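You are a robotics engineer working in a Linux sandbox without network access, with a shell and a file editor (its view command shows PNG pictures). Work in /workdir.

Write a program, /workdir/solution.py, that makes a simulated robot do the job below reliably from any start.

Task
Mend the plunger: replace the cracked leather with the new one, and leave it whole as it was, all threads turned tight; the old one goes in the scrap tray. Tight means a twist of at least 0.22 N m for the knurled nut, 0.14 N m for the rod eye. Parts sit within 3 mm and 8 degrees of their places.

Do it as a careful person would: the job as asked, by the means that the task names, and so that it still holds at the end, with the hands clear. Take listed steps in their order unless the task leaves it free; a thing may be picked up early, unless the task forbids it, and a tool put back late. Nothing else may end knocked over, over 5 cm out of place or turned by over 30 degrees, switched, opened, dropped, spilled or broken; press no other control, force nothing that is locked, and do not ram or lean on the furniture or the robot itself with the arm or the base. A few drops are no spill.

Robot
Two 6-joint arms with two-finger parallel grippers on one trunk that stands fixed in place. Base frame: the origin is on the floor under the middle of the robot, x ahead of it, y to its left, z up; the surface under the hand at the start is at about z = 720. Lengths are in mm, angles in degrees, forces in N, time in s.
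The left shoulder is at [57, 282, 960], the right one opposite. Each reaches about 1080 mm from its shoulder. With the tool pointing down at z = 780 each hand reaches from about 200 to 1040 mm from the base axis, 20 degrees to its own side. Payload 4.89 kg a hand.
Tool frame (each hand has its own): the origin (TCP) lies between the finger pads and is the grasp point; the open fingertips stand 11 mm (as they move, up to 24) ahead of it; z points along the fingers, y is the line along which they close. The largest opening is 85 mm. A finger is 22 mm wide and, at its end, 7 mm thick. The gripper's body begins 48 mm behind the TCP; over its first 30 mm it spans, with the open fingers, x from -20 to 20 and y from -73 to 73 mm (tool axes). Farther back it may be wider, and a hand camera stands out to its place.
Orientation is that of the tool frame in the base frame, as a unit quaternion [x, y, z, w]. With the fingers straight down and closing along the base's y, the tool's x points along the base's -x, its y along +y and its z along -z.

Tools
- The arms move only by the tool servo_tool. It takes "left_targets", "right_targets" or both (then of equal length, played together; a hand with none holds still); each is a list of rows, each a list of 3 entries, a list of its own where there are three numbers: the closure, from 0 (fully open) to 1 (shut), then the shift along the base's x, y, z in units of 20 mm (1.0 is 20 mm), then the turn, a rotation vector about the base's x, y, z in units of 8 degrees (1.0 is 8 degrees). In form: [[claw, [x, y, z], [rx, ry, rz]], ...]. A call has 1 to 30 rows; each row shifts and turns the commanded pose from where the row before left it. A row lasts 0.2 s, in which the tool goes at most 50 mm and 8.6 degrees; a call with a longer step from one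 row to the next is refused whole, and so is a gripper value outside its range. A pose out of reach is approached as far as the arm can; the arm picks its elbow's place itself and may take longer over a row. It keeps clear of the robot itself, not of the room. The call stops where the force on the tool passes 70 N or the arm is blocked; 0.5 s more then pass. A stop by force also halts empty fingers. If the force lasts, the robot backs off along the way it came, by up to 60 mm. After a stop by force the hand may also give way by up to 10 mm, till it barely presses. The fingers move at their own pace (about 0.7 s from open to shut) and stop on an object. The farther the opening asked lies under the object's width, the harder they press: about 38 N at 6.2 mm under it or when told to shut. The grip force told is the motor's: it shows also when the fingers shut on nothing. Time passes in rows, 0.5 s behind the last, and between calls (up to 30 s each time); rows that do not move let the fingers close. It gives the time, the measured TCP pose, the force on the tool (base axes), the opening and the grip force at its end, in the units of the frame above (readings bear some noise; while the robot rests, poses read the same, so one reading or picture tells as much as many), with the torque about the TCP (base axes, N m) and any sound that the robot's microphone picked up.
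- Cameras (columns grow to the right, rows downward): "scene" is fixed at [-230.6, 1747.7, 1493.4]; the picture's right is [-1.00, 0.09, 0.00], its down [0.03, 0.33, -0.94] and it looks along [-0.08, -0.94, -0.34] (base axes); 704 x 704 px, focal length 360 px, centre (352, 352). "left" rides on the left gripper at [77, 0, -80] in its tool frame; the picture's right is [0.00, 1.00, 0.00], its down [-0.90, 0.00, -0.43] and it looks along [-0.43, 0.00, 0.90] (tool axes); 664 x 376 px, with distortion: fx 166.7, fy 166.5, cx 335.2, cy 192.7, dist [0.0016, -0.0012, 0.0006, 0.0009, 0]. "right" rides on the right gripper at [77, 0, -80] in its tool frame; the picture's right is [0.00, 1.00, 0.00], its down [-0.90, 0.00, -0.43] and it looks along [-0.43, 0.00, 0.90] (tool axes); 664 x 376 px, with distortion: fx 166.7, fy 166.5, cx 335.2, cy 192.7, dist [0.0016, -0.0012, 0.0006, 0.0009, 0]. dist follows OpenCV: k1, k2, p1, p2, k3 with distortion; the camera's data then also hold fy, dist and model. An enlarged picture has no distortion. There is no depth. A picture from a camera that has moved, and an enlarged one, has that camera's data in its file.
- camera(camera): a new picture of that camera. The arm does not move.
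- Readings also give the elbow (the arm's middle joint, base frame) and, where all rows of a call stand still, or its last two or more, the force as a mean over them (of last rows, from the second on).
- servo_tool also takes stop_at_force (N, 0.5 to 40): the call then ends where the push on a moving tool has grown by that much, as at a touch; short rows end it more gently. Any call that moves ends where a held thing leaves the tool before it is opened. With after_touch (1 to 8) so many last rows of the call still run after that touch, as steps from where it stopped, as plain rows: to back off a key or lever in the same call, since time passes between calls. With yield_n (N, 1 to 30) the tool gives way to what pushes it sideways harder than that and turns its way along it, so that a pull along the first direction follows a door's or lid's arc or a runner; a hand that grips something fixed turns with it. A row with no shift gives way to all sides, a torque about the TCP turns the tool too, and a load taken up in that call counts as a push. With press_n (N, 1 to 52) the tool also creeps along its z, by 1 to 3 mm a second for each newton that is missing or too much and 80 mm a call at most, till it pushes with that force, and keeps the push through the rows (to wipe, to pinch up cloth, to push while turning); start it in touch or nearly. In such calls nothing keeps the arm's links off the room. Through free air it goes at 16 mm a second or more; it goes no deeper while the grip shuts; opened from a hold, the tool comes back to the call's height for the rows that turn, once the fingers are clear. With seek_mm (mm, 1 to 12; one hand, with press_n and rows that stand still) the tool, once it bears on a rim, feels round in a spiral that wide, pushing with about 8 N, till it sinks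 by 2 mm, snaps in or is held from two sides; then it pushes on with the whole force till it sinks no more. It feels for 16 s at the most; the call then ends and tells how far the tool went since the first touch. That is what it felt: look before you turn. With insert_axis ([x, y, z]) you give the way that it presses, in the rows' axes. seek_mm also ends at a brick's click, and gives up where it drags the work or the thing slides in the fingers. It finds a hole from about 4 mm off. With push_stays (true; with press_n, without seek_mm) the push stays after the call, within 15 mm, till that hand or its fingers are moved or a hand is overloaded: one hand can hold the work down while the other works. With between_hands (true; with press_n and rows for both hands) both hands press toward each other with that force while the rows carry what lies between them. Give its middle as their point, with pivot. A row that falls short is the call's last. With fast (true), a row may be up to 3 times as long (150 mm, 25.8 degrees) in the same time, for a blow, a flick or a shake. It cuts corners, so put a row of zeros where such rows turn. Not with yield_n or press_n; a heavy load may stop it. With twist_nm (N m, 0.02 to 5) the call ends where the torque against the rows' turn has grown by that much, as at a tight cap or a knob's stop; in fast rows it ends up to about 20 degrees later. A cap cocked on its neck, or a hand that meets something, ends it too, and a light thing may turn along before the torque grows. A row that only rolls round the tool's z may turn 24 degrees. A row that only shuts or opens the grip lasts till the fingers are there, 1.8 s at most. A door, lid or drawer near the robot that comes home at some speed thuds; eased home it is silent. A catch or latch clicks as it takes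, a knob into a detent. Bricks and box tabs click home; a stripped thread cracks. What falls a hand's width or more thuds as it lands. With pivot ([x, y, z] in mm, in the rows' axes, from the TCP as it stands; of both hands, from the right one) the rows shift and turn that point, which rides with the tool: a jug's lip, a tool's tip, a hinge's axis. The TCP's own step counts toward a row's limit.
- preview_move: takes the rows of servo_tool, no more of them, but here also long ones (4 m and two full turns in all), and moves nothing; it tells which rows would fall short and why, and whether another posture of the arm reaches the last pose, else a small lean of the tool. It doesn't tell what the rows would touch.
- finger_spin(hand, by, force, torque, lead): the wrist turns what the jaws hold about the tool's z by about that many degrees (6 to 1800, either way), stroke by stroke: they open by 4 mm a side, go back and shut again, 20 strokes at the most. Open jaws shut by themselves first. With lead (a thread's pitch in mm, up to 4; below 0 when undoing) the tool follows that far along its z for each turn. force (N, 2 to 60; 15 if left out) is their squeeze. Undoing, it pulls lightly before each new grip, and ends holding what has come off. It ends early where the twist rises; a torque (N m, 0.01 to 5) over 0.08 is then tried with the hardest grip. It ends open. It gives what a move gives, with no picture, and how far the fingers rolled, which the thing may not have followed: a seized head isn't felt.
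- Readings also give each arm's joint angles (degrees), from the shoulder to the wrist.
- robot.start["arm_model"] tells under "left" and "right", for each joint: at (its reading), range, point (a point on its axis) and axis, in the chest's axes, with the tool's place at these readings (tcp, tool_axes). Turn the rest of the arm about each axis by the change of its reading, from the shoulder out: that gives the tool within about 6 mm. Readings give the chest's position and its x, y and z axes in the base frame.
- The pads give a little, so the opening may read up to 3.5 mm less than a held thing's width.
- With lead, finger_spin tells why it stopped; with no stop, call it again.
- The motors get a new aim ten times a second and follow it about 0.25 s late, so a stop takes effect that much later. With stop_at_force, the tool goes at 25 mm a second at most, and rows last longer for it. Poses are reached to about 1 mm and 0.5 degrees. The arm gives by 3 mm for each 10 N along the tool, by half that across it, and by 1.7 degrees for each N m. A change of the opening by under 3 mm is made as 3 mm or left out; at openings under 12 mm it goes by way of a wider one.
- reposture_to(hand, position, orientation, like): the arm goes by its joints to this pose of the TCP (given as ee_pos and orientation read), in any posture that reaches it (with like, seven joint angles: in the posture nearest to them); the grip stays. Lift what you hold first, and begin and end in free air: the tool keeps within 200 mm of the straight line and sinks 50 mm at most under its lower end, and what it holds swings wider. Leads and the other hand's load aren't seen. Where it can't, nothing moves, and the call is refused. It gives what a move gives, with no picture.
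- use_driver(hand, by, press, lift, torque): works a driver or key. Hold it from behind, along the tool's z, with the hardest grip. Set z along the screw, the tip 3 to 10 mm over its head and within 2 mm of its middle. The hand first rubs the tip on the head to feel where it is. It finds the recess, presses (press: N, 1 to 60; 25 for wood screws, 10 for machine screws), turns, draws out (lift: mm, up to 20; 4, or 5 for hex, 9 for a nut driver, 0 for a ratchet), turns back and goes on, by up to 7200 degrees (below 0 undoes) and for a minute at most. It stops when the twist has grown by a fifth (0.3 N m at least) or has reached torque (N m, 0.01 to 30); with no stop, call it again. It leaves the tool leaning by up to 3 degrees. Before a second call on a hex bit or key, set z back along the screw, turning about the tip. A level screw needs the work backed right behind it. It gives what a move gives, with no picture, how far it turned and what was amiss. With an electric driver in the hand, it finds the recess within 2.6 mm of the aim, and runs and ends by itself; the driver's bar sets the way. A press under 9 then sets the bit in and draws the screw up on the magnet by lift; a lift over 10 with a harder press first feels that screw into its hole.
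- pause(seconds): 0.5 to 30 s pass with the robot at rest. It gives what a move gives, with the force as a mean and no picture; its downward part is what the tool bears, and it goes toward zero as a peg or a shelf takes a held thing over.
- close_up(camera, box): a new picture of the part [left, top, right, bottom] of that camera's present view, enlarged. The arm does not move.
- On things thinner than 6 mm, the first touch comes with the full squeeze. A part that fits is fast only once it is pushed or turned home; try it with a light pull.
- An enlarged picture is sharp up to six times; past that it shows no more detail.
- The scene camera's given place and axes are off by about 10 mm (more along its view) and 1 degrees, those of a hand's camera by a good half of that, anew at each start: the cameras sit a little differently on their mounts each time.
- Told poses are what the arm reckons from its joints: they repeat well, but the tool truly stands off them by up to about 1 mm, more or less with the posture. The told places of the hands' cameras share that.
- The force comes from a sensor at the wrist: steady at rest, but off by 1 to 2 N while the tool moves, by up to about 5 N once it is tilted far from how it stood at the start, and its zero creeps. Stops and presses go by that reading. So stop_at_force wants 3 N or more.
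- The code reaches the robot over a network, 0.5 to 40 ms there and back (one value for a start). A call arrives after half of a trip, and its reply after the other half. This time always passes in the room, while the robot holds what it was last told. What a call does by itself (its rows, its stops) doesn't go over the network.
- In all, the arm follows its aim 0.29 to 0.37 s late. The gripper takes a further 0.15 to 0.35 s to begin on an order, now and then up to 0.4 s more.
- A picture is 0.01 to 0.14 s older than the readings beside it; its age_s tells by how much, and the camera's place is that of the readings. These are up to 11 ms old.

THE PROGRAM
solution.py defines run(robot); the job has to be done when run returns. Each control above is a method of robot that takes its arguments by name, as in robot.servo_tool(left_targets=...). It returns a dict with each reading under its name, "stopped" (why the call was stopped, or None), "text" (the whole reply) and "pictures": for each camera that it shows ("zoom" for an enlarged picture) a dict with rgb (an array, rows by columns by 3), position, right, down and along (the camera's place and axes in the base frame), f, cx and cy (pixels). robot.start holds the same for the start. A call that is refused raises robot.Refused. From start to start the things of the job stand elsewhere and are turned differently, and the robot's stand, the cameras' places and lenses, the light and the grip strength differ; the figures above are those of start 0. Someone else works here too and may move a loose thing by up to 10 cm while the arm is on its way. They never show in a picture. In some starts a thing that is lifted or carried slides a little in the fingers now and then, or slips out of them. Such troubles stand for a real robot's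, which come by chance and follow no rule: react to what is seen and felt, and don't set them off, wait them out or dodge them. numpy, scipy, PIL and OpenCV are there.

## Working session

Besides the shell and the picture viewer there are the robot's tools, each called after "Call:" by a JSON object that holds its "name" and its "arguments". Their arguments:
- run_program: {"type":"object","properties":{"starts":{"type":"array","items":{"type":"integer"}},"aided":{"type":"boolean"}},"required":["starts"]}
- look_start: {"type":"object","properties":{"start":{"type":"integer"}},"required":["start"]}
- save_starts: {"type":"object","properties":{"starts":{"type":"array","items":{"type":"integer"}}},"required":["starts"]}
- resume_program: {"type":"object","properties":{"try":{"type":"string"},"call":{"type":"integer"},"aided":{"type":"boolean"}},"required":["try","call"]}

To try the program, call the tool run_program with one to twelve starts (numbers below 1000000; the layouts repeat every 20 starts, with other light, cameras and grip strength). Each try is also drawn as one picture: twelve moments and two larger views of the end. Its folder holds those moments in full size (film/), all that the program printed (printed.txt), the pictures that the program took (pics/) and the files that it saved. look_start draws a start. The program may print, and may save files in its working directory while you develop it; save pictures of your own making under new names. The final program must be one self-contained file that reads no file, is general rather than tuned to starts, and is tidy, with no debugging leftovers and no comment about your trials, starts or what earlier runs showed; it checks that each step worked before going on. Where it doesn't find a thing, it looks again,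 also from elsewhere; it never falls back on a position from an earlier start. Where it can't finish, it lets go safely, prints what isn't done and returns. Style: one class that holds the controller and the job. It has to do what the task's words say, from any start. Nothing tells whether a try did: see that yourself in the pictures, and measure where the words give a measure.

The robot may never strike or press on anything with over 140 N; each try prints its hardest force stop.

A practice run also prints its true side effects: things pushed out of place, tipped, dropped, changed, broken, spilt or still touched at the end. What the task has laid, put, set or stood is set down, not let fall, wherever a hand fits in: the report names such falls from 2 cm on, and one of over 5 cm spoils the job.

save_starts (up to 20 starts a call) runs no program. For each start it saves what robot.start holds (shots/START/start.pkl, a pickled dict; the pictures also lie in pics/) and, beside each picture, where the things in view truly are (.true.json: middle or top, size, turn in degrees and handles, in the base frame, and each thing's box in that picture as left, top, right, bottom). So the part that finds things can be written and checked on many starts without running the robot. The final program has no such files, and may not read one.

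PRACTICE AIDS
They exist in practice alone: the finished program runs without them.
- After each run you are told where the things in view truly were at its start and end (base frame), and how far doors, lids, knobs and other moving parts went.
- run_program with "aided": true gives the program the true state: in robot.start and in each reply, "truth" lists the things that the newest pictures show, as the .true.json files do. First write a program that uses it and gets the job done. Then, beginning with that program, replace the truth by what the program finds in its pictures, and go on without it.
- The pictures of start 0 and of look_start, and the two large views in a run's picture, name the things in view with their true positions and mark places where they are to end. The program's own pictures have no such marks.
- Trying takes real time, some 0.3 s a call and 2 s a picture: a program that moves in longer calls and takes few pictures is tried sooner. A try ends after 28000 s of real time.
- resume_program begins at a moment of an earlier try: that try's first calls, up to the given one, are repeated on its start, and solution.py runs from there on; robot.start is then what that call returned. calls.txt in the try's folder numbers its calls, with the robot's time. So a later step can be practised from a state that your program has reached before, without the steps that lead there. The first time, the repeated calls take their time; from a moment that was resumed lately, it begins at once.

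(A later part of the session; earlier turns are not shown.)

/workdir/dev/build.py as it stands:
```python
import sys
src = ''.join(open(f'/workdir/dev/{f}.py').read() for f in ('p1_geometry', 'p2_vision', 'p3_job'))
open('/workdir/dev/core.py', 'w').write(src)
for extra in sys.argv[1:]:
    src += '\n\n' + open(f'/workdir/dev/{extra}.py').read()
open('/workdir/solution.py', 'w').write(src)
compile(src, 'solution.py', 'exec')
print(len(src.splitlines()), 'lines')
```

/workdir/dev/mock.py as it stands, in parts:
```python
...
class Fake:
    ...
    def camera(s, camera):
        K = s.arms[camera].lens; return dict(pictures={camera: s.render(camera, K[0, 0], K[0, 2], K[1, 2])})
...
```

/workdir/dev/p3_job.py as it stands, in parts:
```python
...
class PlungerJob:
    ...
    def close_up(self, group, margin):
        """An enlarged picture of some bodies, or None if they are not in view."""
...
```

View /tmp/m.png

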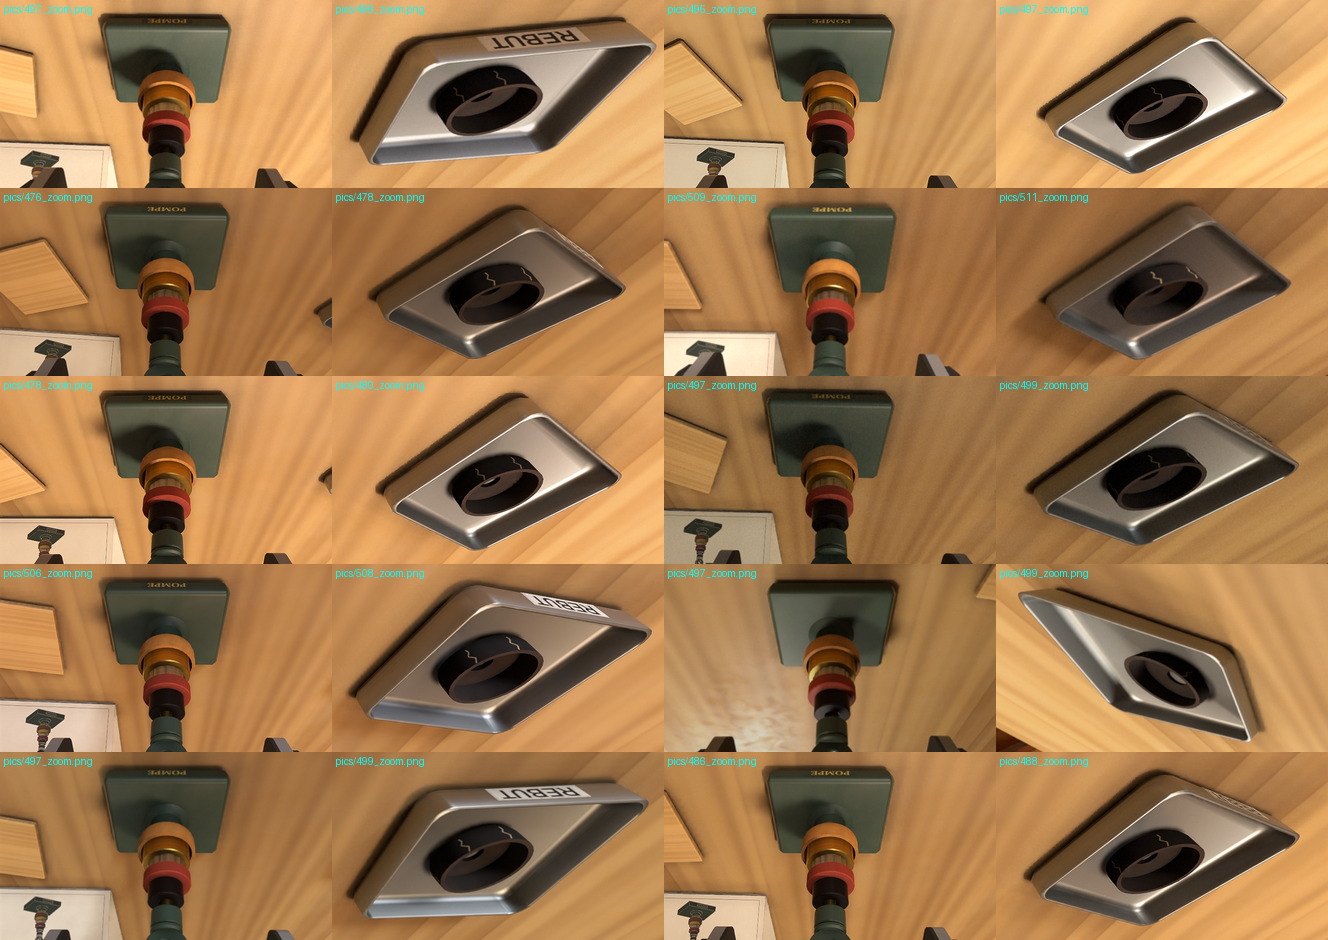

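Call:
{"name": "run_program", "arguments": {"starts": [5101,5202,5303,5404,5505,5608,5709,5811,5914,6017,6118,6207]}}

```text
start 5101: the program ran to its end; ended at 797 s after 468 calls; force stops 0; side effects: none; picture: runs/026_start5101/film.png
truly, at the start (base frame, mm): new leather middle [756.0, -300.0, 740.0], turned -105.0 degrees; follower ring middle [700.0, -70.0, 794.0], turned -90.0 degrees; valve disc middle [700.0, -70.0, 829.0], turned -90.0 degrees; valve weight middle [700.0, -70.0, 844.0], turned -90.0 degrees; knurled nut middle [700.0, -70.0, 816.0], turned -90.0 degrees; rod eye middle [700.0, -70.0, 887.0], turned -90.0 degrees; cracked leather middle [700.0, -70.0, 785.0], turned -90.0 degrees; scrap tin top [795.0, 274.0, 724.0], turned -111.0 degrees
truly, at the end (base frame, mm): new leather middle [700.0, -70.0, 785.0], turned -107.0 degrees; follower ring middle [701.0, -70.0, 794.0], turned -99.0 degrees; valve disc middle [700.0, -70.0, 829.0], turned -86.0 degrees; valve weight middle [701.0, -70.0, 844.0], turned -90.0 degrees; knurled nut middle [700.0, -70.0, 816.0], turned 66.0 degrees; rod eye middle [700.0, -70.0, 887.0], turned -91.0 degrees; cracked leather middle [794.0, 272.0, 734.0], turned -61.0 degrees; scrap tin top [795.0, 274.0, 724.0], turned -111.0 degrees
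truly, parts that move: cream market box left lid wing turns from 90 (shut) to 0 (open) degrees: 0 at the start, 0 to 0 on the way, 0 at the end; cream market box lid turns from 90 (shut) to 0 (open) degrees: 0 at the start, 0 to 0 on the way, 0 at the end; cream market box lid flap turns from 90 (shut) to 0 (open) degrees: 0 at the start, 0 to 0 on the way, 0 at the end
Trying again: the follower ring is not where it was seen.
Trying again: the follower ring is not where it was seen.
The knurled nut has taken a twist of 0.47 N m.
The rod eye has taken a twist of 0.55 N m.
The plunger is mended, and the old leather lies in the scrap tray.

start 5202: the program ran to its end; ended at 796 s after 460 calls; force stops 0; side effects: none; picture: runs/026_start5202/film.png
truly, at the start (base frame, mm): new leather middle [691.0, -343.0, 740.0], turned -72.0 degrees; follower ring middle [650.0, -120.0, 794.0], turned -90.0 degrees; valve disc middle [650.0, -120.0, 829.0], turned -90.0 degrees; valve weight middle [650.0, -120.0, 844.0], turned -90.0 degrees; knurled nut middle [650.0, -120.0, 816.0], turned -90.0 degrees; rod eye middle [650.0, -120.0, 887.0], turned -90.0 degrees; cracked leather middle [650.0, -120.0, 785.0], turned -90.0 degrees; scrap tin top [676.0, 200.0, 724.0], turned -107.0 degrees; leather board middle [691.0, -343.0, 725.0], turned -72.0 degrees; plunger stand middle [650.0, -120.0, 797.0], turned -90.0 degrees
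truly, at the end (base frame, mm): new leather middle [650.0, -120.0, 785.0], turned -72.0 degrees; follower ring middle [650.0, -119.0, 794.0], turned -98.0 degrees; valve disc middle [649.0, -120.0, 829.0], turned -85.0 degrees; valve weight middle [650.0, -119.0, 844.0], turned -90.0 degrees; rod eye middle [650.0, -120.0, 887.0], turned -93.0 degrees; cracked leather middle [677.0, 200.0, 734.0], turned -86.0 degrees; scrap tin top [676.0, 200.0, 724.0], turned -107.0 degrees
truly, parts that move: cream market box lid flap turns from 90 (shut) to 0 (open) degrees: 0 at the start, 0 to 0 on the way, 0 at the end
Trying again: the valve weight slipped out of the fingers.
The knurled nut has taken a twist of 0.67 N m.
The rod eye has taken a twist of 0.38 N m.
The plunger is mended, and the old leather lies in the scrap tray.

start 5303: the program ran to its end; ended at 764 s after 445 calls; force stops 0; side effects: none; picture: runs/026_start5303/film.png
truly, at the start (base frame, mm): new leather middle [712.0, 278.0, 740.0], turned 85.0 degrees; follower ring middle [750.0, 70.0, 794.0], turned 90.0 degrees; valve disc middle [750.0, 70.0, 829.0], turned 90.0 degrees; valve weight middle [750.0, 70.0, 844.0], turned 90.0 degrees; knurled nut middle [750.0, 70.0, 816.0], turned 90.0 degrees; rod eye middle [750.0, 70.0, 887.0], turned 90.0 degrees; cracked leather middle [750.0, 70.0, 785.0], turned 90.0 degrees; scrap tin top [658.0, -307.0, 724.0], turned 70.0 degrees; pump leaflet middle [503.0, 374.0, 853.0], turned 89.0 degrees; scrap tray middle [658.0, -307.0, 732.0], turned 70.0 degrees
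truly, at the end (base frame, mm): new leather middle [749.0, 69.0, 785.0], turned 84.0 degrees; follower ring middle [750.0, 69.0, 794.0], turned 90.0 degrees; valve disc middle [750.0, 69.0, 829.0], turned 90.0 degrees; valve weight middle [750.0, 70.0, 844.0], turned 90.0 degrees; knurled nut middle [750.0, 70.0, 816.0], turned -80.0 degrees; rod eye middle [750.0, 70.0, 887.0], turned 88.0 degrees; cracked leather middle [657.0, -307.0, 734.0], turned 60.0 degrees; scrap tin top [658.0, -307.0, 724.0], turned 70.0 degrees; pump leaflet middle [503.0, 374.0, 853.0], turned 89.0 degrees
Trying again: the fingers missed the knurled nut.
The knurled nut has taken a twist of 0.58 N m.
The rod eye has taken a twist of 0.45 N m.
The plunger is mended, and the old leather lies in the scrap tray.

start 5404: the program ran to its end; ended at 736 s after 426 calls; force stops 0; side effects: none; picture: runs/026_start5404/film.png
truly, at the start (base frame, mm): new leather middle [733.0, -229.0, 740.0], turned -96.0 degrees; follower ring middle [700.0, -20.0, 794.0], turned -90.0 degrees; valve disc middle [700.0, -20.0, 829.0], turned -90.0 degrees; valve weight middle [700.0, -20.0, 844.0], turned -90.0 degrees; knurled nut middle [700.0, -20.0, 816.0], turned -90.0 degrees; rod eye middle [700.0, -20.0, 887.0], turned -90.0 degrees; cracked leather middle [700.0, -20.0, 785.0], turned -90.0 degrees; scrap tin top [791.0, 328.0, 724.0], turned -86.0 degrees; plunger stand middle [700.0, -20.0, 797.0], turned -90.0 degrees; leather board middle [733.0, -229.0, 725.0], turned -96.0 degrees; scrap tray middle [791.0, 328.0, 732.0], turned -86.0 degrees
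truly, at the end (base frame, mm): new leather middle [699.0, -20.0, 785.0], turned -100.0 degrees; follower ring middle [700.0, -19.0, 794.0], turned -89.0 degrees; valve disc middle [700.0, -19.0, 829.0], turned -90.0 degrees; valve weight middle [700.0, -20.0, 844.0], turned -90.0 degrees; knurled nut middle [700.0, -20.0, 816.0], turned 71.0 degrees; rod eye middle [700.0, -20.0, 887.0], turned -92.0 degrees; cracked leather middle [790.0, 329.0, 734.0], turned -30.0 degrees; scrap tin top [791.0, 328.0, 724.0], turned -86.0 degrees
truly, parts that move: cream market box left back ear turns from 90 (shut) to 0 (open) degrees: 0 at the start, 0 to 0 on the way, 0 at the end; cream market box left lid wing turns from 90 (shut) to 0 (open) degrees: 0 at the start, 0 to 0 on the way, 0 at the end; cream market box back wall turns from 90 (shut) to 0 (open) degrees: -0 at the start, -0 to -0 on the way, -0 at the end; cream market box lid turns from 90 (shut) to 0 (open) degrees: 0 at the start, 0 to 0 on the way, 0 at the end
The knurled nut has taken a twist of 0.56 N m.
The rod eye has taken a twist of 0.52 N m.
The plunger is mended, and the old leather lies in the scrap tray.

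start 5505: the program ran to its end; ended at 756 s after 437 calls; force stops 0; side effects: none; picture: runs/026_start5505/film.png
truly, at the start (base frame, mm): new leather middle [755.0, -313.0, 740.0], turned -74.0 degrees; follower ring middle [700.0, -120.0, 794.0], turned -90.0 degrees; valve disc middle [700.0, -120.0, 829.0], turned -90.0 degrees; valve weight middle [700.0, -120.0, 844.0], turned -90.0 degrees; knurled nut middle [700.0, -120.0, 816.0], turned -90.0 degrees; rod eye middle [700.0, -120.0, 887.0], turned -90.0 degrees; cracked leather middle [700.0, -120.0, 785.0], turned -90.0 degrees; scrap tin top [771.0, 197.0, 724.0], turned -81.0 degrees
truly, at the end (base frame, mm): new leather middle [700.0, -120.0, 785.0], turned -75.0 degrees; follower ring middle [701.0, -121.0, 794.0], turned -96.0 degrees; valve disc middle [700.0, -120.0, 829.0], turned -89.0 degrees; valve weight middle [700.0, -120.0, 844.0], turned -89.0 degrees; knurled nut middle [700.0, -120.0, 816.0], turned 63.0 degrees; rod eye middle [700.0, -120.0, 887.0], turned -91.0 degrees; cracked leather middle [771.0, 197.0, 734.0], turned -74.0 degrees; scrap tin top [771.0, 197.0, 724.0], turned -81.0 degrees
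truly, parts that move: cream market box left lid wing turns from 90 (shut) to 0 (open) degrees: 0 at the start, 0 to 0 on the way, 0 at the end; cream market box lid turns from 90 (shut) to 0 (open) degrees: 0 at the start, 0 to 0 on the way, 0 at the end; cream market box lid flap turns from 90 (shut) to 0 (open) degrees: 0 at the start, 0 to 0 on the way, 0 at the end; cream market box right lid wing turns from 90 (shut) to 0 (open) degrees: 0 at the start, 0 to 0 on the way, 0 at the end
The knurled nut has taken a twist of 0.54 N m.
The rod eye has taken a twist of 0.67 N m.
The plunger is mended, and the old leather lies in the scrap tray.

start 5608: the program ran to its end; ended at 953 s after 518 calls; force stops 0; side effects: none; picture: runs/026_start5608/film.png
truly, at the start (base frame, mm): new leather middle [727.0, -262.0, 740.0], turned -65.0 degrees; follower ring middle [700.0, -70.0, 794.0], turned -90.0 degrees; valve disc middle [700.0, -70.0, 829.0], turned -90.0 degrees; valve weight middle [700.0, -70.0, 844.0], turned -90.0 degrees; knurled nut middle [700.0, -70.0, 816.0], turned -90.0 degrees; rod eye middle [700.0, -70.0, 887.0], turned -90.0 degrees; cracked leather middle [700.0, -70.0, 785.0], turned -90.0 degrees; scrap tin top [730.0, 280.0, 724.0], turned -101.0 degrees; scrap tray middle [730.0, 280.0, 732.0], turned -101.0 degrees
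truly, at the end (base frame, mm): new leather middle [700.0, -70.0, 785.0], turned -67.0 degrees; follower ring middle [701.0, -70.0, 794.0], turned -97.0 degrees; valve disc middle [701.0, -70.0, 829.0], turned -90.0 degrees; valve weight middle [699.0, -70.0, 844.0], turned -90.0 degrees; knurled nut middle [700.0, -70.0, 816.0], turned 69.0 degrees; rod eye middle [700.0, -70.0, 887.0], turned -90.0 degrees; cracked leather middle [729.0, 279.0, 734.0], turned -90.0 degrees; scrap tin top [730.0, 280.0, 724.0], turned -101.0 degrees
truly, parts that move: cream market box left lid wing turns from 90 (shut) to 0 (open) degrees: 0 at the start, 0 to 0 on the way, 0 at the end; cream market box lid turns from 90 (shut) to 0 (open) degrees: 0 at the start, 0 to 0 on the way, 0 at the end; cream market box lid flap turns from 90 (shut) to 0 (open) degrees: 0 at the start, 0 to 0 on the way, 0 at the end
The knurled nut has taken a twist of 0.55 N m.
Trying again: the rod eye slipped out of the fingers.
The rod eye has taken a twist of 0.81 N m.
The plunger is mended, and the old leather lies in the scrap tray.

start 5709: the program ran to its end; ended at 779 s after 444 calls; force stops 0; side effects: none; picture: runs/026_start5709/film.png
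truly, at the start (base frame, mm): new leather middle [685.0, -351.0, 740.0], turned -111.0 degrees; follower ring middle [650.0, -120.0, 794.0], turned -90.0 degrees; valve disc middle [650.0, -120.0, 829.0], turned -90.0 degrees; valve weight middle [650.0, -120.0, 844.0], turned -90.0 degrees; knurled nut middle [650.0, -120.0, 816.0], turned -90.0 degrees; rod eye middle [650.0, -120.0, 887.0], turned -90.0 degrees; cracked leather middle [650.0, -120.0, 785.0], turned -90.0 degrees; scrap tin top [745.0, 237.0, 724.0], turned -97.0 degrees; leather board middle [685.0, -351.0, 725.0], turned -111.0 degrees; plunger stand middle [650.0, -120.0, 797.0], turned -90.0 degrees; scrap tray middle [745.0, 237.0, 732.0], turned -97.0 degrees
truly, at the end (base frame, mm): new leather middle [651.0, -120.0, 785.0], turned -111.0 degrees; follower ring middle [651.0, -120.0, 794.0], turned -91.0 degrees; valve disc middle [650.0, -120.0, 829.0], turned -89.0 degrees; valve weight middle [650.0, -120.0, 844.0], turned -89.0 degrees; knurled nut middle [650.0, -120.0, 816.0], turned 50.0 degrees; rod eye middle [650.0, -120.0, 887.0], turned -92.0 degrees; cracked leather middle [745.0, 238.0, 734.0], turned -89.0 degrees; scrap tin top [745.0, 237.0, 724.0], turned -97.0 degrees
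The knurled nut has taken a twist of 0.54 N m.
The rod eye has taken a twist of 0.55 N m.
The plunger is mended, and the old leather lies in the scrap tray.

start 5811: the program ran to its end; ended at 771 s after 439 calls; force stops 0; side effects: none; picture: runs/026_start5811/film.png
truly, at the start (base frame, mm): new leather middle [672.0, -253.0, 740.0], turned -100.0 degrees; follower ring middle [650.0, -70.0, 794.0], turned -90.0 degrees; valve disc middle [650.0, -70.0, 829.0], turned -90.0 degrees; valve weight middle [650.0, -70.0, 844.0], turned -90.0 degrees; knurled nut middle [650.0, -70.0, 816.0], turned -90.0 degrees; rod eye middle [650.0, -70.0, 887.0], turned -90.0 degrees; cracked leather middle [650.0, -70.0, 785.0], turned -90.0 degrees; scrap tin top [681.0, 242.0, 724.0], turned -100.0 degrees; leather board middle [672.0, -253.0, 725.0], turned -100.0 degrees; plunger stand middle [650.0, -70.0, 797.0], turned -90.0 degrees; scrap tray middle [681.0, 242.0, 732.0], turned -100.0 degrees
truly, at the end (base frame, mm): new leather middle [651.0, -71.0, 785.0], turned -102.0 degrees; follower ring middle [650.0, -71.0, 794.0], turned -87.0 degrees; valve disc middle [650.0, -71.0, 829.0], turned -90.0 degrees; valve weight middle [650.0, -71.0, 844.0], turned -90.0 degrees; knurled nut middle [650.0, -70.0, 816.0], turned 70.0 degrees; rod eye middle [650.0, -70.0, 887.0], turned -92.0 degrees; cracked leather middle [679.0, 239.0, 734.0], turned -91.0 degrees; scrap tin top [681.0, 242.0, 724.0], turned -100.0 degrees
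truly, parts that move: cream market box left back ear turns from 90 (shut) to 0 (open) degrees: 0 at the start, 0 to 0 on the way, 0 at the end; cream market box left lid wing turns from 90 (shut) to 0 (open) degrees: 0 at the start, 0 to 0 on the way, 0 at the end; cream market box back wall turns from 90 (shut) to 0 (open) degrees: -0 at the start, -0 to -0 on the way, -0 at the end; cream market box lid turns from 90 (shut) to 0 (open) degrees: 0 at the start, 0 to 0 on the way, 0 at the end
The knurled nut has taken a twist of 0.54 N m.
The rod eye has taken a twist of 0.88 N m.
The plunger is mended, and the old leather lies in the scrap tray.

start 5914: the program ran to its end; ended at 854 s after 470 calls; force stops 0; side effects: none; picture: runs/026_start5914/film.png
truly, at the start (base frame, mm): new leather middle [665.0, 286.0, 740.0], turned 81.0 degrees; follower ring middle [750.0, 70.0, 794.0], turned 90.0 degrees; valve disc middle [750.0, 70.0, 829.0], turned 90.0 degrees; valve weight middle [750.0, 70.0, 844.0], turned 90.0 degrees; knurled nut middle [750.0, 70.0, 816.0], turned 90.0 degrees; rod eye middle [750.0, 70.0, 887.0], turned 90.0 degrees; cracked leather middle [750.0, 70.0, 785.0], turned 90.0 degrees; scrap tin top [670.0, -252.0, 724.0], turned 68.0 degrees; pump leaflet middle [490.0, 390.0, 853.0], turned 90.0 degrees
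truly, at the end (base frame, mm): new leather middle [749.0, 70.0, 785.0], turned 79.0 degrees; follower ring middle [750.0, 69.0, 794.0], turned 83.0 degrees; valve disc middle [750.0, 70.0, 829.0], turned 88.0 degrees; valve weight middle [750.0, 71.0, 844.0], turned 86.0 degrees; knurled nut middle [750.0, 70.0, 816.0], turned -149.0 degrees; rod eye middle [750.0, 70.0, 887.0], turned 74.0 degrees; cracked leather middle [669.0, -250.0, 734.0], turned 91.0 degrees; scrap tin top [670.0, -252.0, 724.0], turned 68.0 degrees; pump leaflet middle [444.0, 384.0, 853.0], turned 75.0 degrees
Trying again: the follower ring does not go down to its place.
The knurled nut has taken a twist of 0.48 N m.
The rod eye has taken a twist of 0.36 N m.
The plunger is mended, and the old leather lies in the scrap tray.

start 6017: the program ran to its end; ended at 783 s after 447 calls; force stops 0; side effects: none; picture: runs/026_start6017/film.png
truly, at the start (base frame, mm): new leather middle [675.0, -266.0, 740.0], turned -66.0 degrees; follower ring middle [650.0, -20.0, 794.0], turned -90.0 degrees; valve disc middle [650.0, -20.0, 829.0], turned -90.0 degrees; valve weight middle [650.0, -20.0, 844.0], turned -90.0 degrees; rod eye middle [650.0, -20.0, 887.0], turned -90.0 degrees; cracked leather middle [650.0, -20.0, 785.0], turned -90.0 degrees; scrap tin top [731.0, 309.0, 724.0], turned -102.0 degrees; leather board middle [675.0, -266.0, 725.0], turned -66.0 degrees
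truly, at the end (base frame, mm): new leather middle [651.0, -20.0, 785.0], turned -67.0 degrees; follower ring middle [650.0, -19.0, 794.0], turned -95.0 degrees; valve disc middle [651.0, -20.0, 829.0], turned -80.0 degrees; valve weight middle [650.0, -20.0, 844.0], turned -84.0 degrees; knurled nut middle [650.0, -20.0, 816.0], turned 59.0 degrees; rod eye middle [650.0, -20.0, 887.0], turned -92.0 degrees; cracked leather middle [730.0, 308.0, 734.0], turned -72.0 degrees; scrap tin top [731.0, 309.0, 724.0], turned -102.0 degrees
truly, parts that move: cream market box lid flap turns from 90 (shut) to 0 (open) degrees: 0 at the start, 0 to 0 on the way, 0 at the end
The knurled nut has taken a twist of 0.58 N m.
The rod eye has taken a twist of 0.88 N m.
The plunger is mended, and the old leather lies in the scrap tray.

start 6118: the program ran to its end; ended at 749 s after 423 calls; force stops 0; side effects: none; picture: runs/026_start6118/film.png
truly, at the start (base frame, mm): new leather middle [722.0, -160.0, 740.0], turned -100.0 degrees; follower ring middle [700.0, 30.0, 794.0], turned -90.0 degrees; valve disc middle [700.0, 30.0, 829.0], turned -90.0 degrees; valve weight middle [700.0, 30.0, 844.0], turned -90.0 degrees; knurled nut middle [700.0, 30.0, 816.0], turned -90.0 degrees; rod eye middle [700.0, 30.0, 887.0], turned -90.0 degrees; cracked leather middle [700.0, 30.0, 785.0], turned -90.0 degrees; scrap tin top [749.0, 363.0, 724.0], turned -100.0 degrees; leather board middle [722.0, -160.0, 725.0], turned -100.0 degrees
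truly, at the end (base frame, mm): new leather middle [700.0, 30.0, 785.0], turned -101.0 degrees; follower ring middle [699.0, 30.0, 794.0], turned -89.0 degrees; valve disc middle [700.0, 30.0, 829.0], turned -90.0 degrees; valve weight middle [700.0, 30.0, 844.0], turned -90.0 degrees; knurled nut middle [700.0, 30.0, 816.0], turned 74.0 degrees; rod eye middle [700.0, 30.0, 887.0], turned -92.0 degrees; cracked leather middle [748.0, 362.0, 734.0], turned -17.0 degrees; scrap tin top [749.0, 363.0, 724.0], turned -100.0 degrees
truly, parts that move: cream market box lid flap turns from 90 (shut) to 0 (open) degrees: 0 at the start, 0 to 0 on the way, 0 at the end
The knurled nut has taken a twist of 0.60 N m.
The rod eye has taken a twist of 0.70 N m.
The plunger is mended, and the old leather lies in the scrap tray.

start 6207: the program ran to its end; ended at 750 s after 430 calls; force stops 0; side effects: none; picture: runs/026_start6207/film.png
truly, at the start (base frame, mm): new leather middle [745.0, -365.0, 740.0], turned -66.0 degrees; follower ring middle [700.0, -170.0, 794.0], turned -90.0 degrees; valve disc middle [700.0, -170.0, 829.0], turned -90.0 degrees; valve weight middle [700.0, -170.0, 844.0], turned -90.0 degrees; rod eye middle [700.0, -170.0, 887.0], turned -90.0 degrees; cracked leather middle [700.0, -170.0, 785.0], turned -90.0 degrees; scrap tin top [752.0, 163.0, 724.0], turned -118.0 degrees
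truly, at the end (base frame, mm): new leather middle [700.0, -171.0, 785.0], turned -69.0 degrees; follower ring middle [700.0, -171.0, 794.0], turned -92.0 degrees; valve disc middle [701.0, -171.0, 829.0], turned -89.0 degrees; valve weight middle [700.0, -171.0, 844.0], turned -90.0 degrees; rod eye middle [700.0, -170.0, 887.0], turned -91.0 degrees; cracked leather middle [751.0, 161.0, 734.0], turned -90.0 degrees; scrap tin top [752.0, 163.0, 724.0], turned -118.0 degrees
The knurled nut has taken a twist of 0.54 N m.
The rod eye has taken a twist of 0.48 N m.
The plunger is mended, and the old leather lies in the scrap tray.
```

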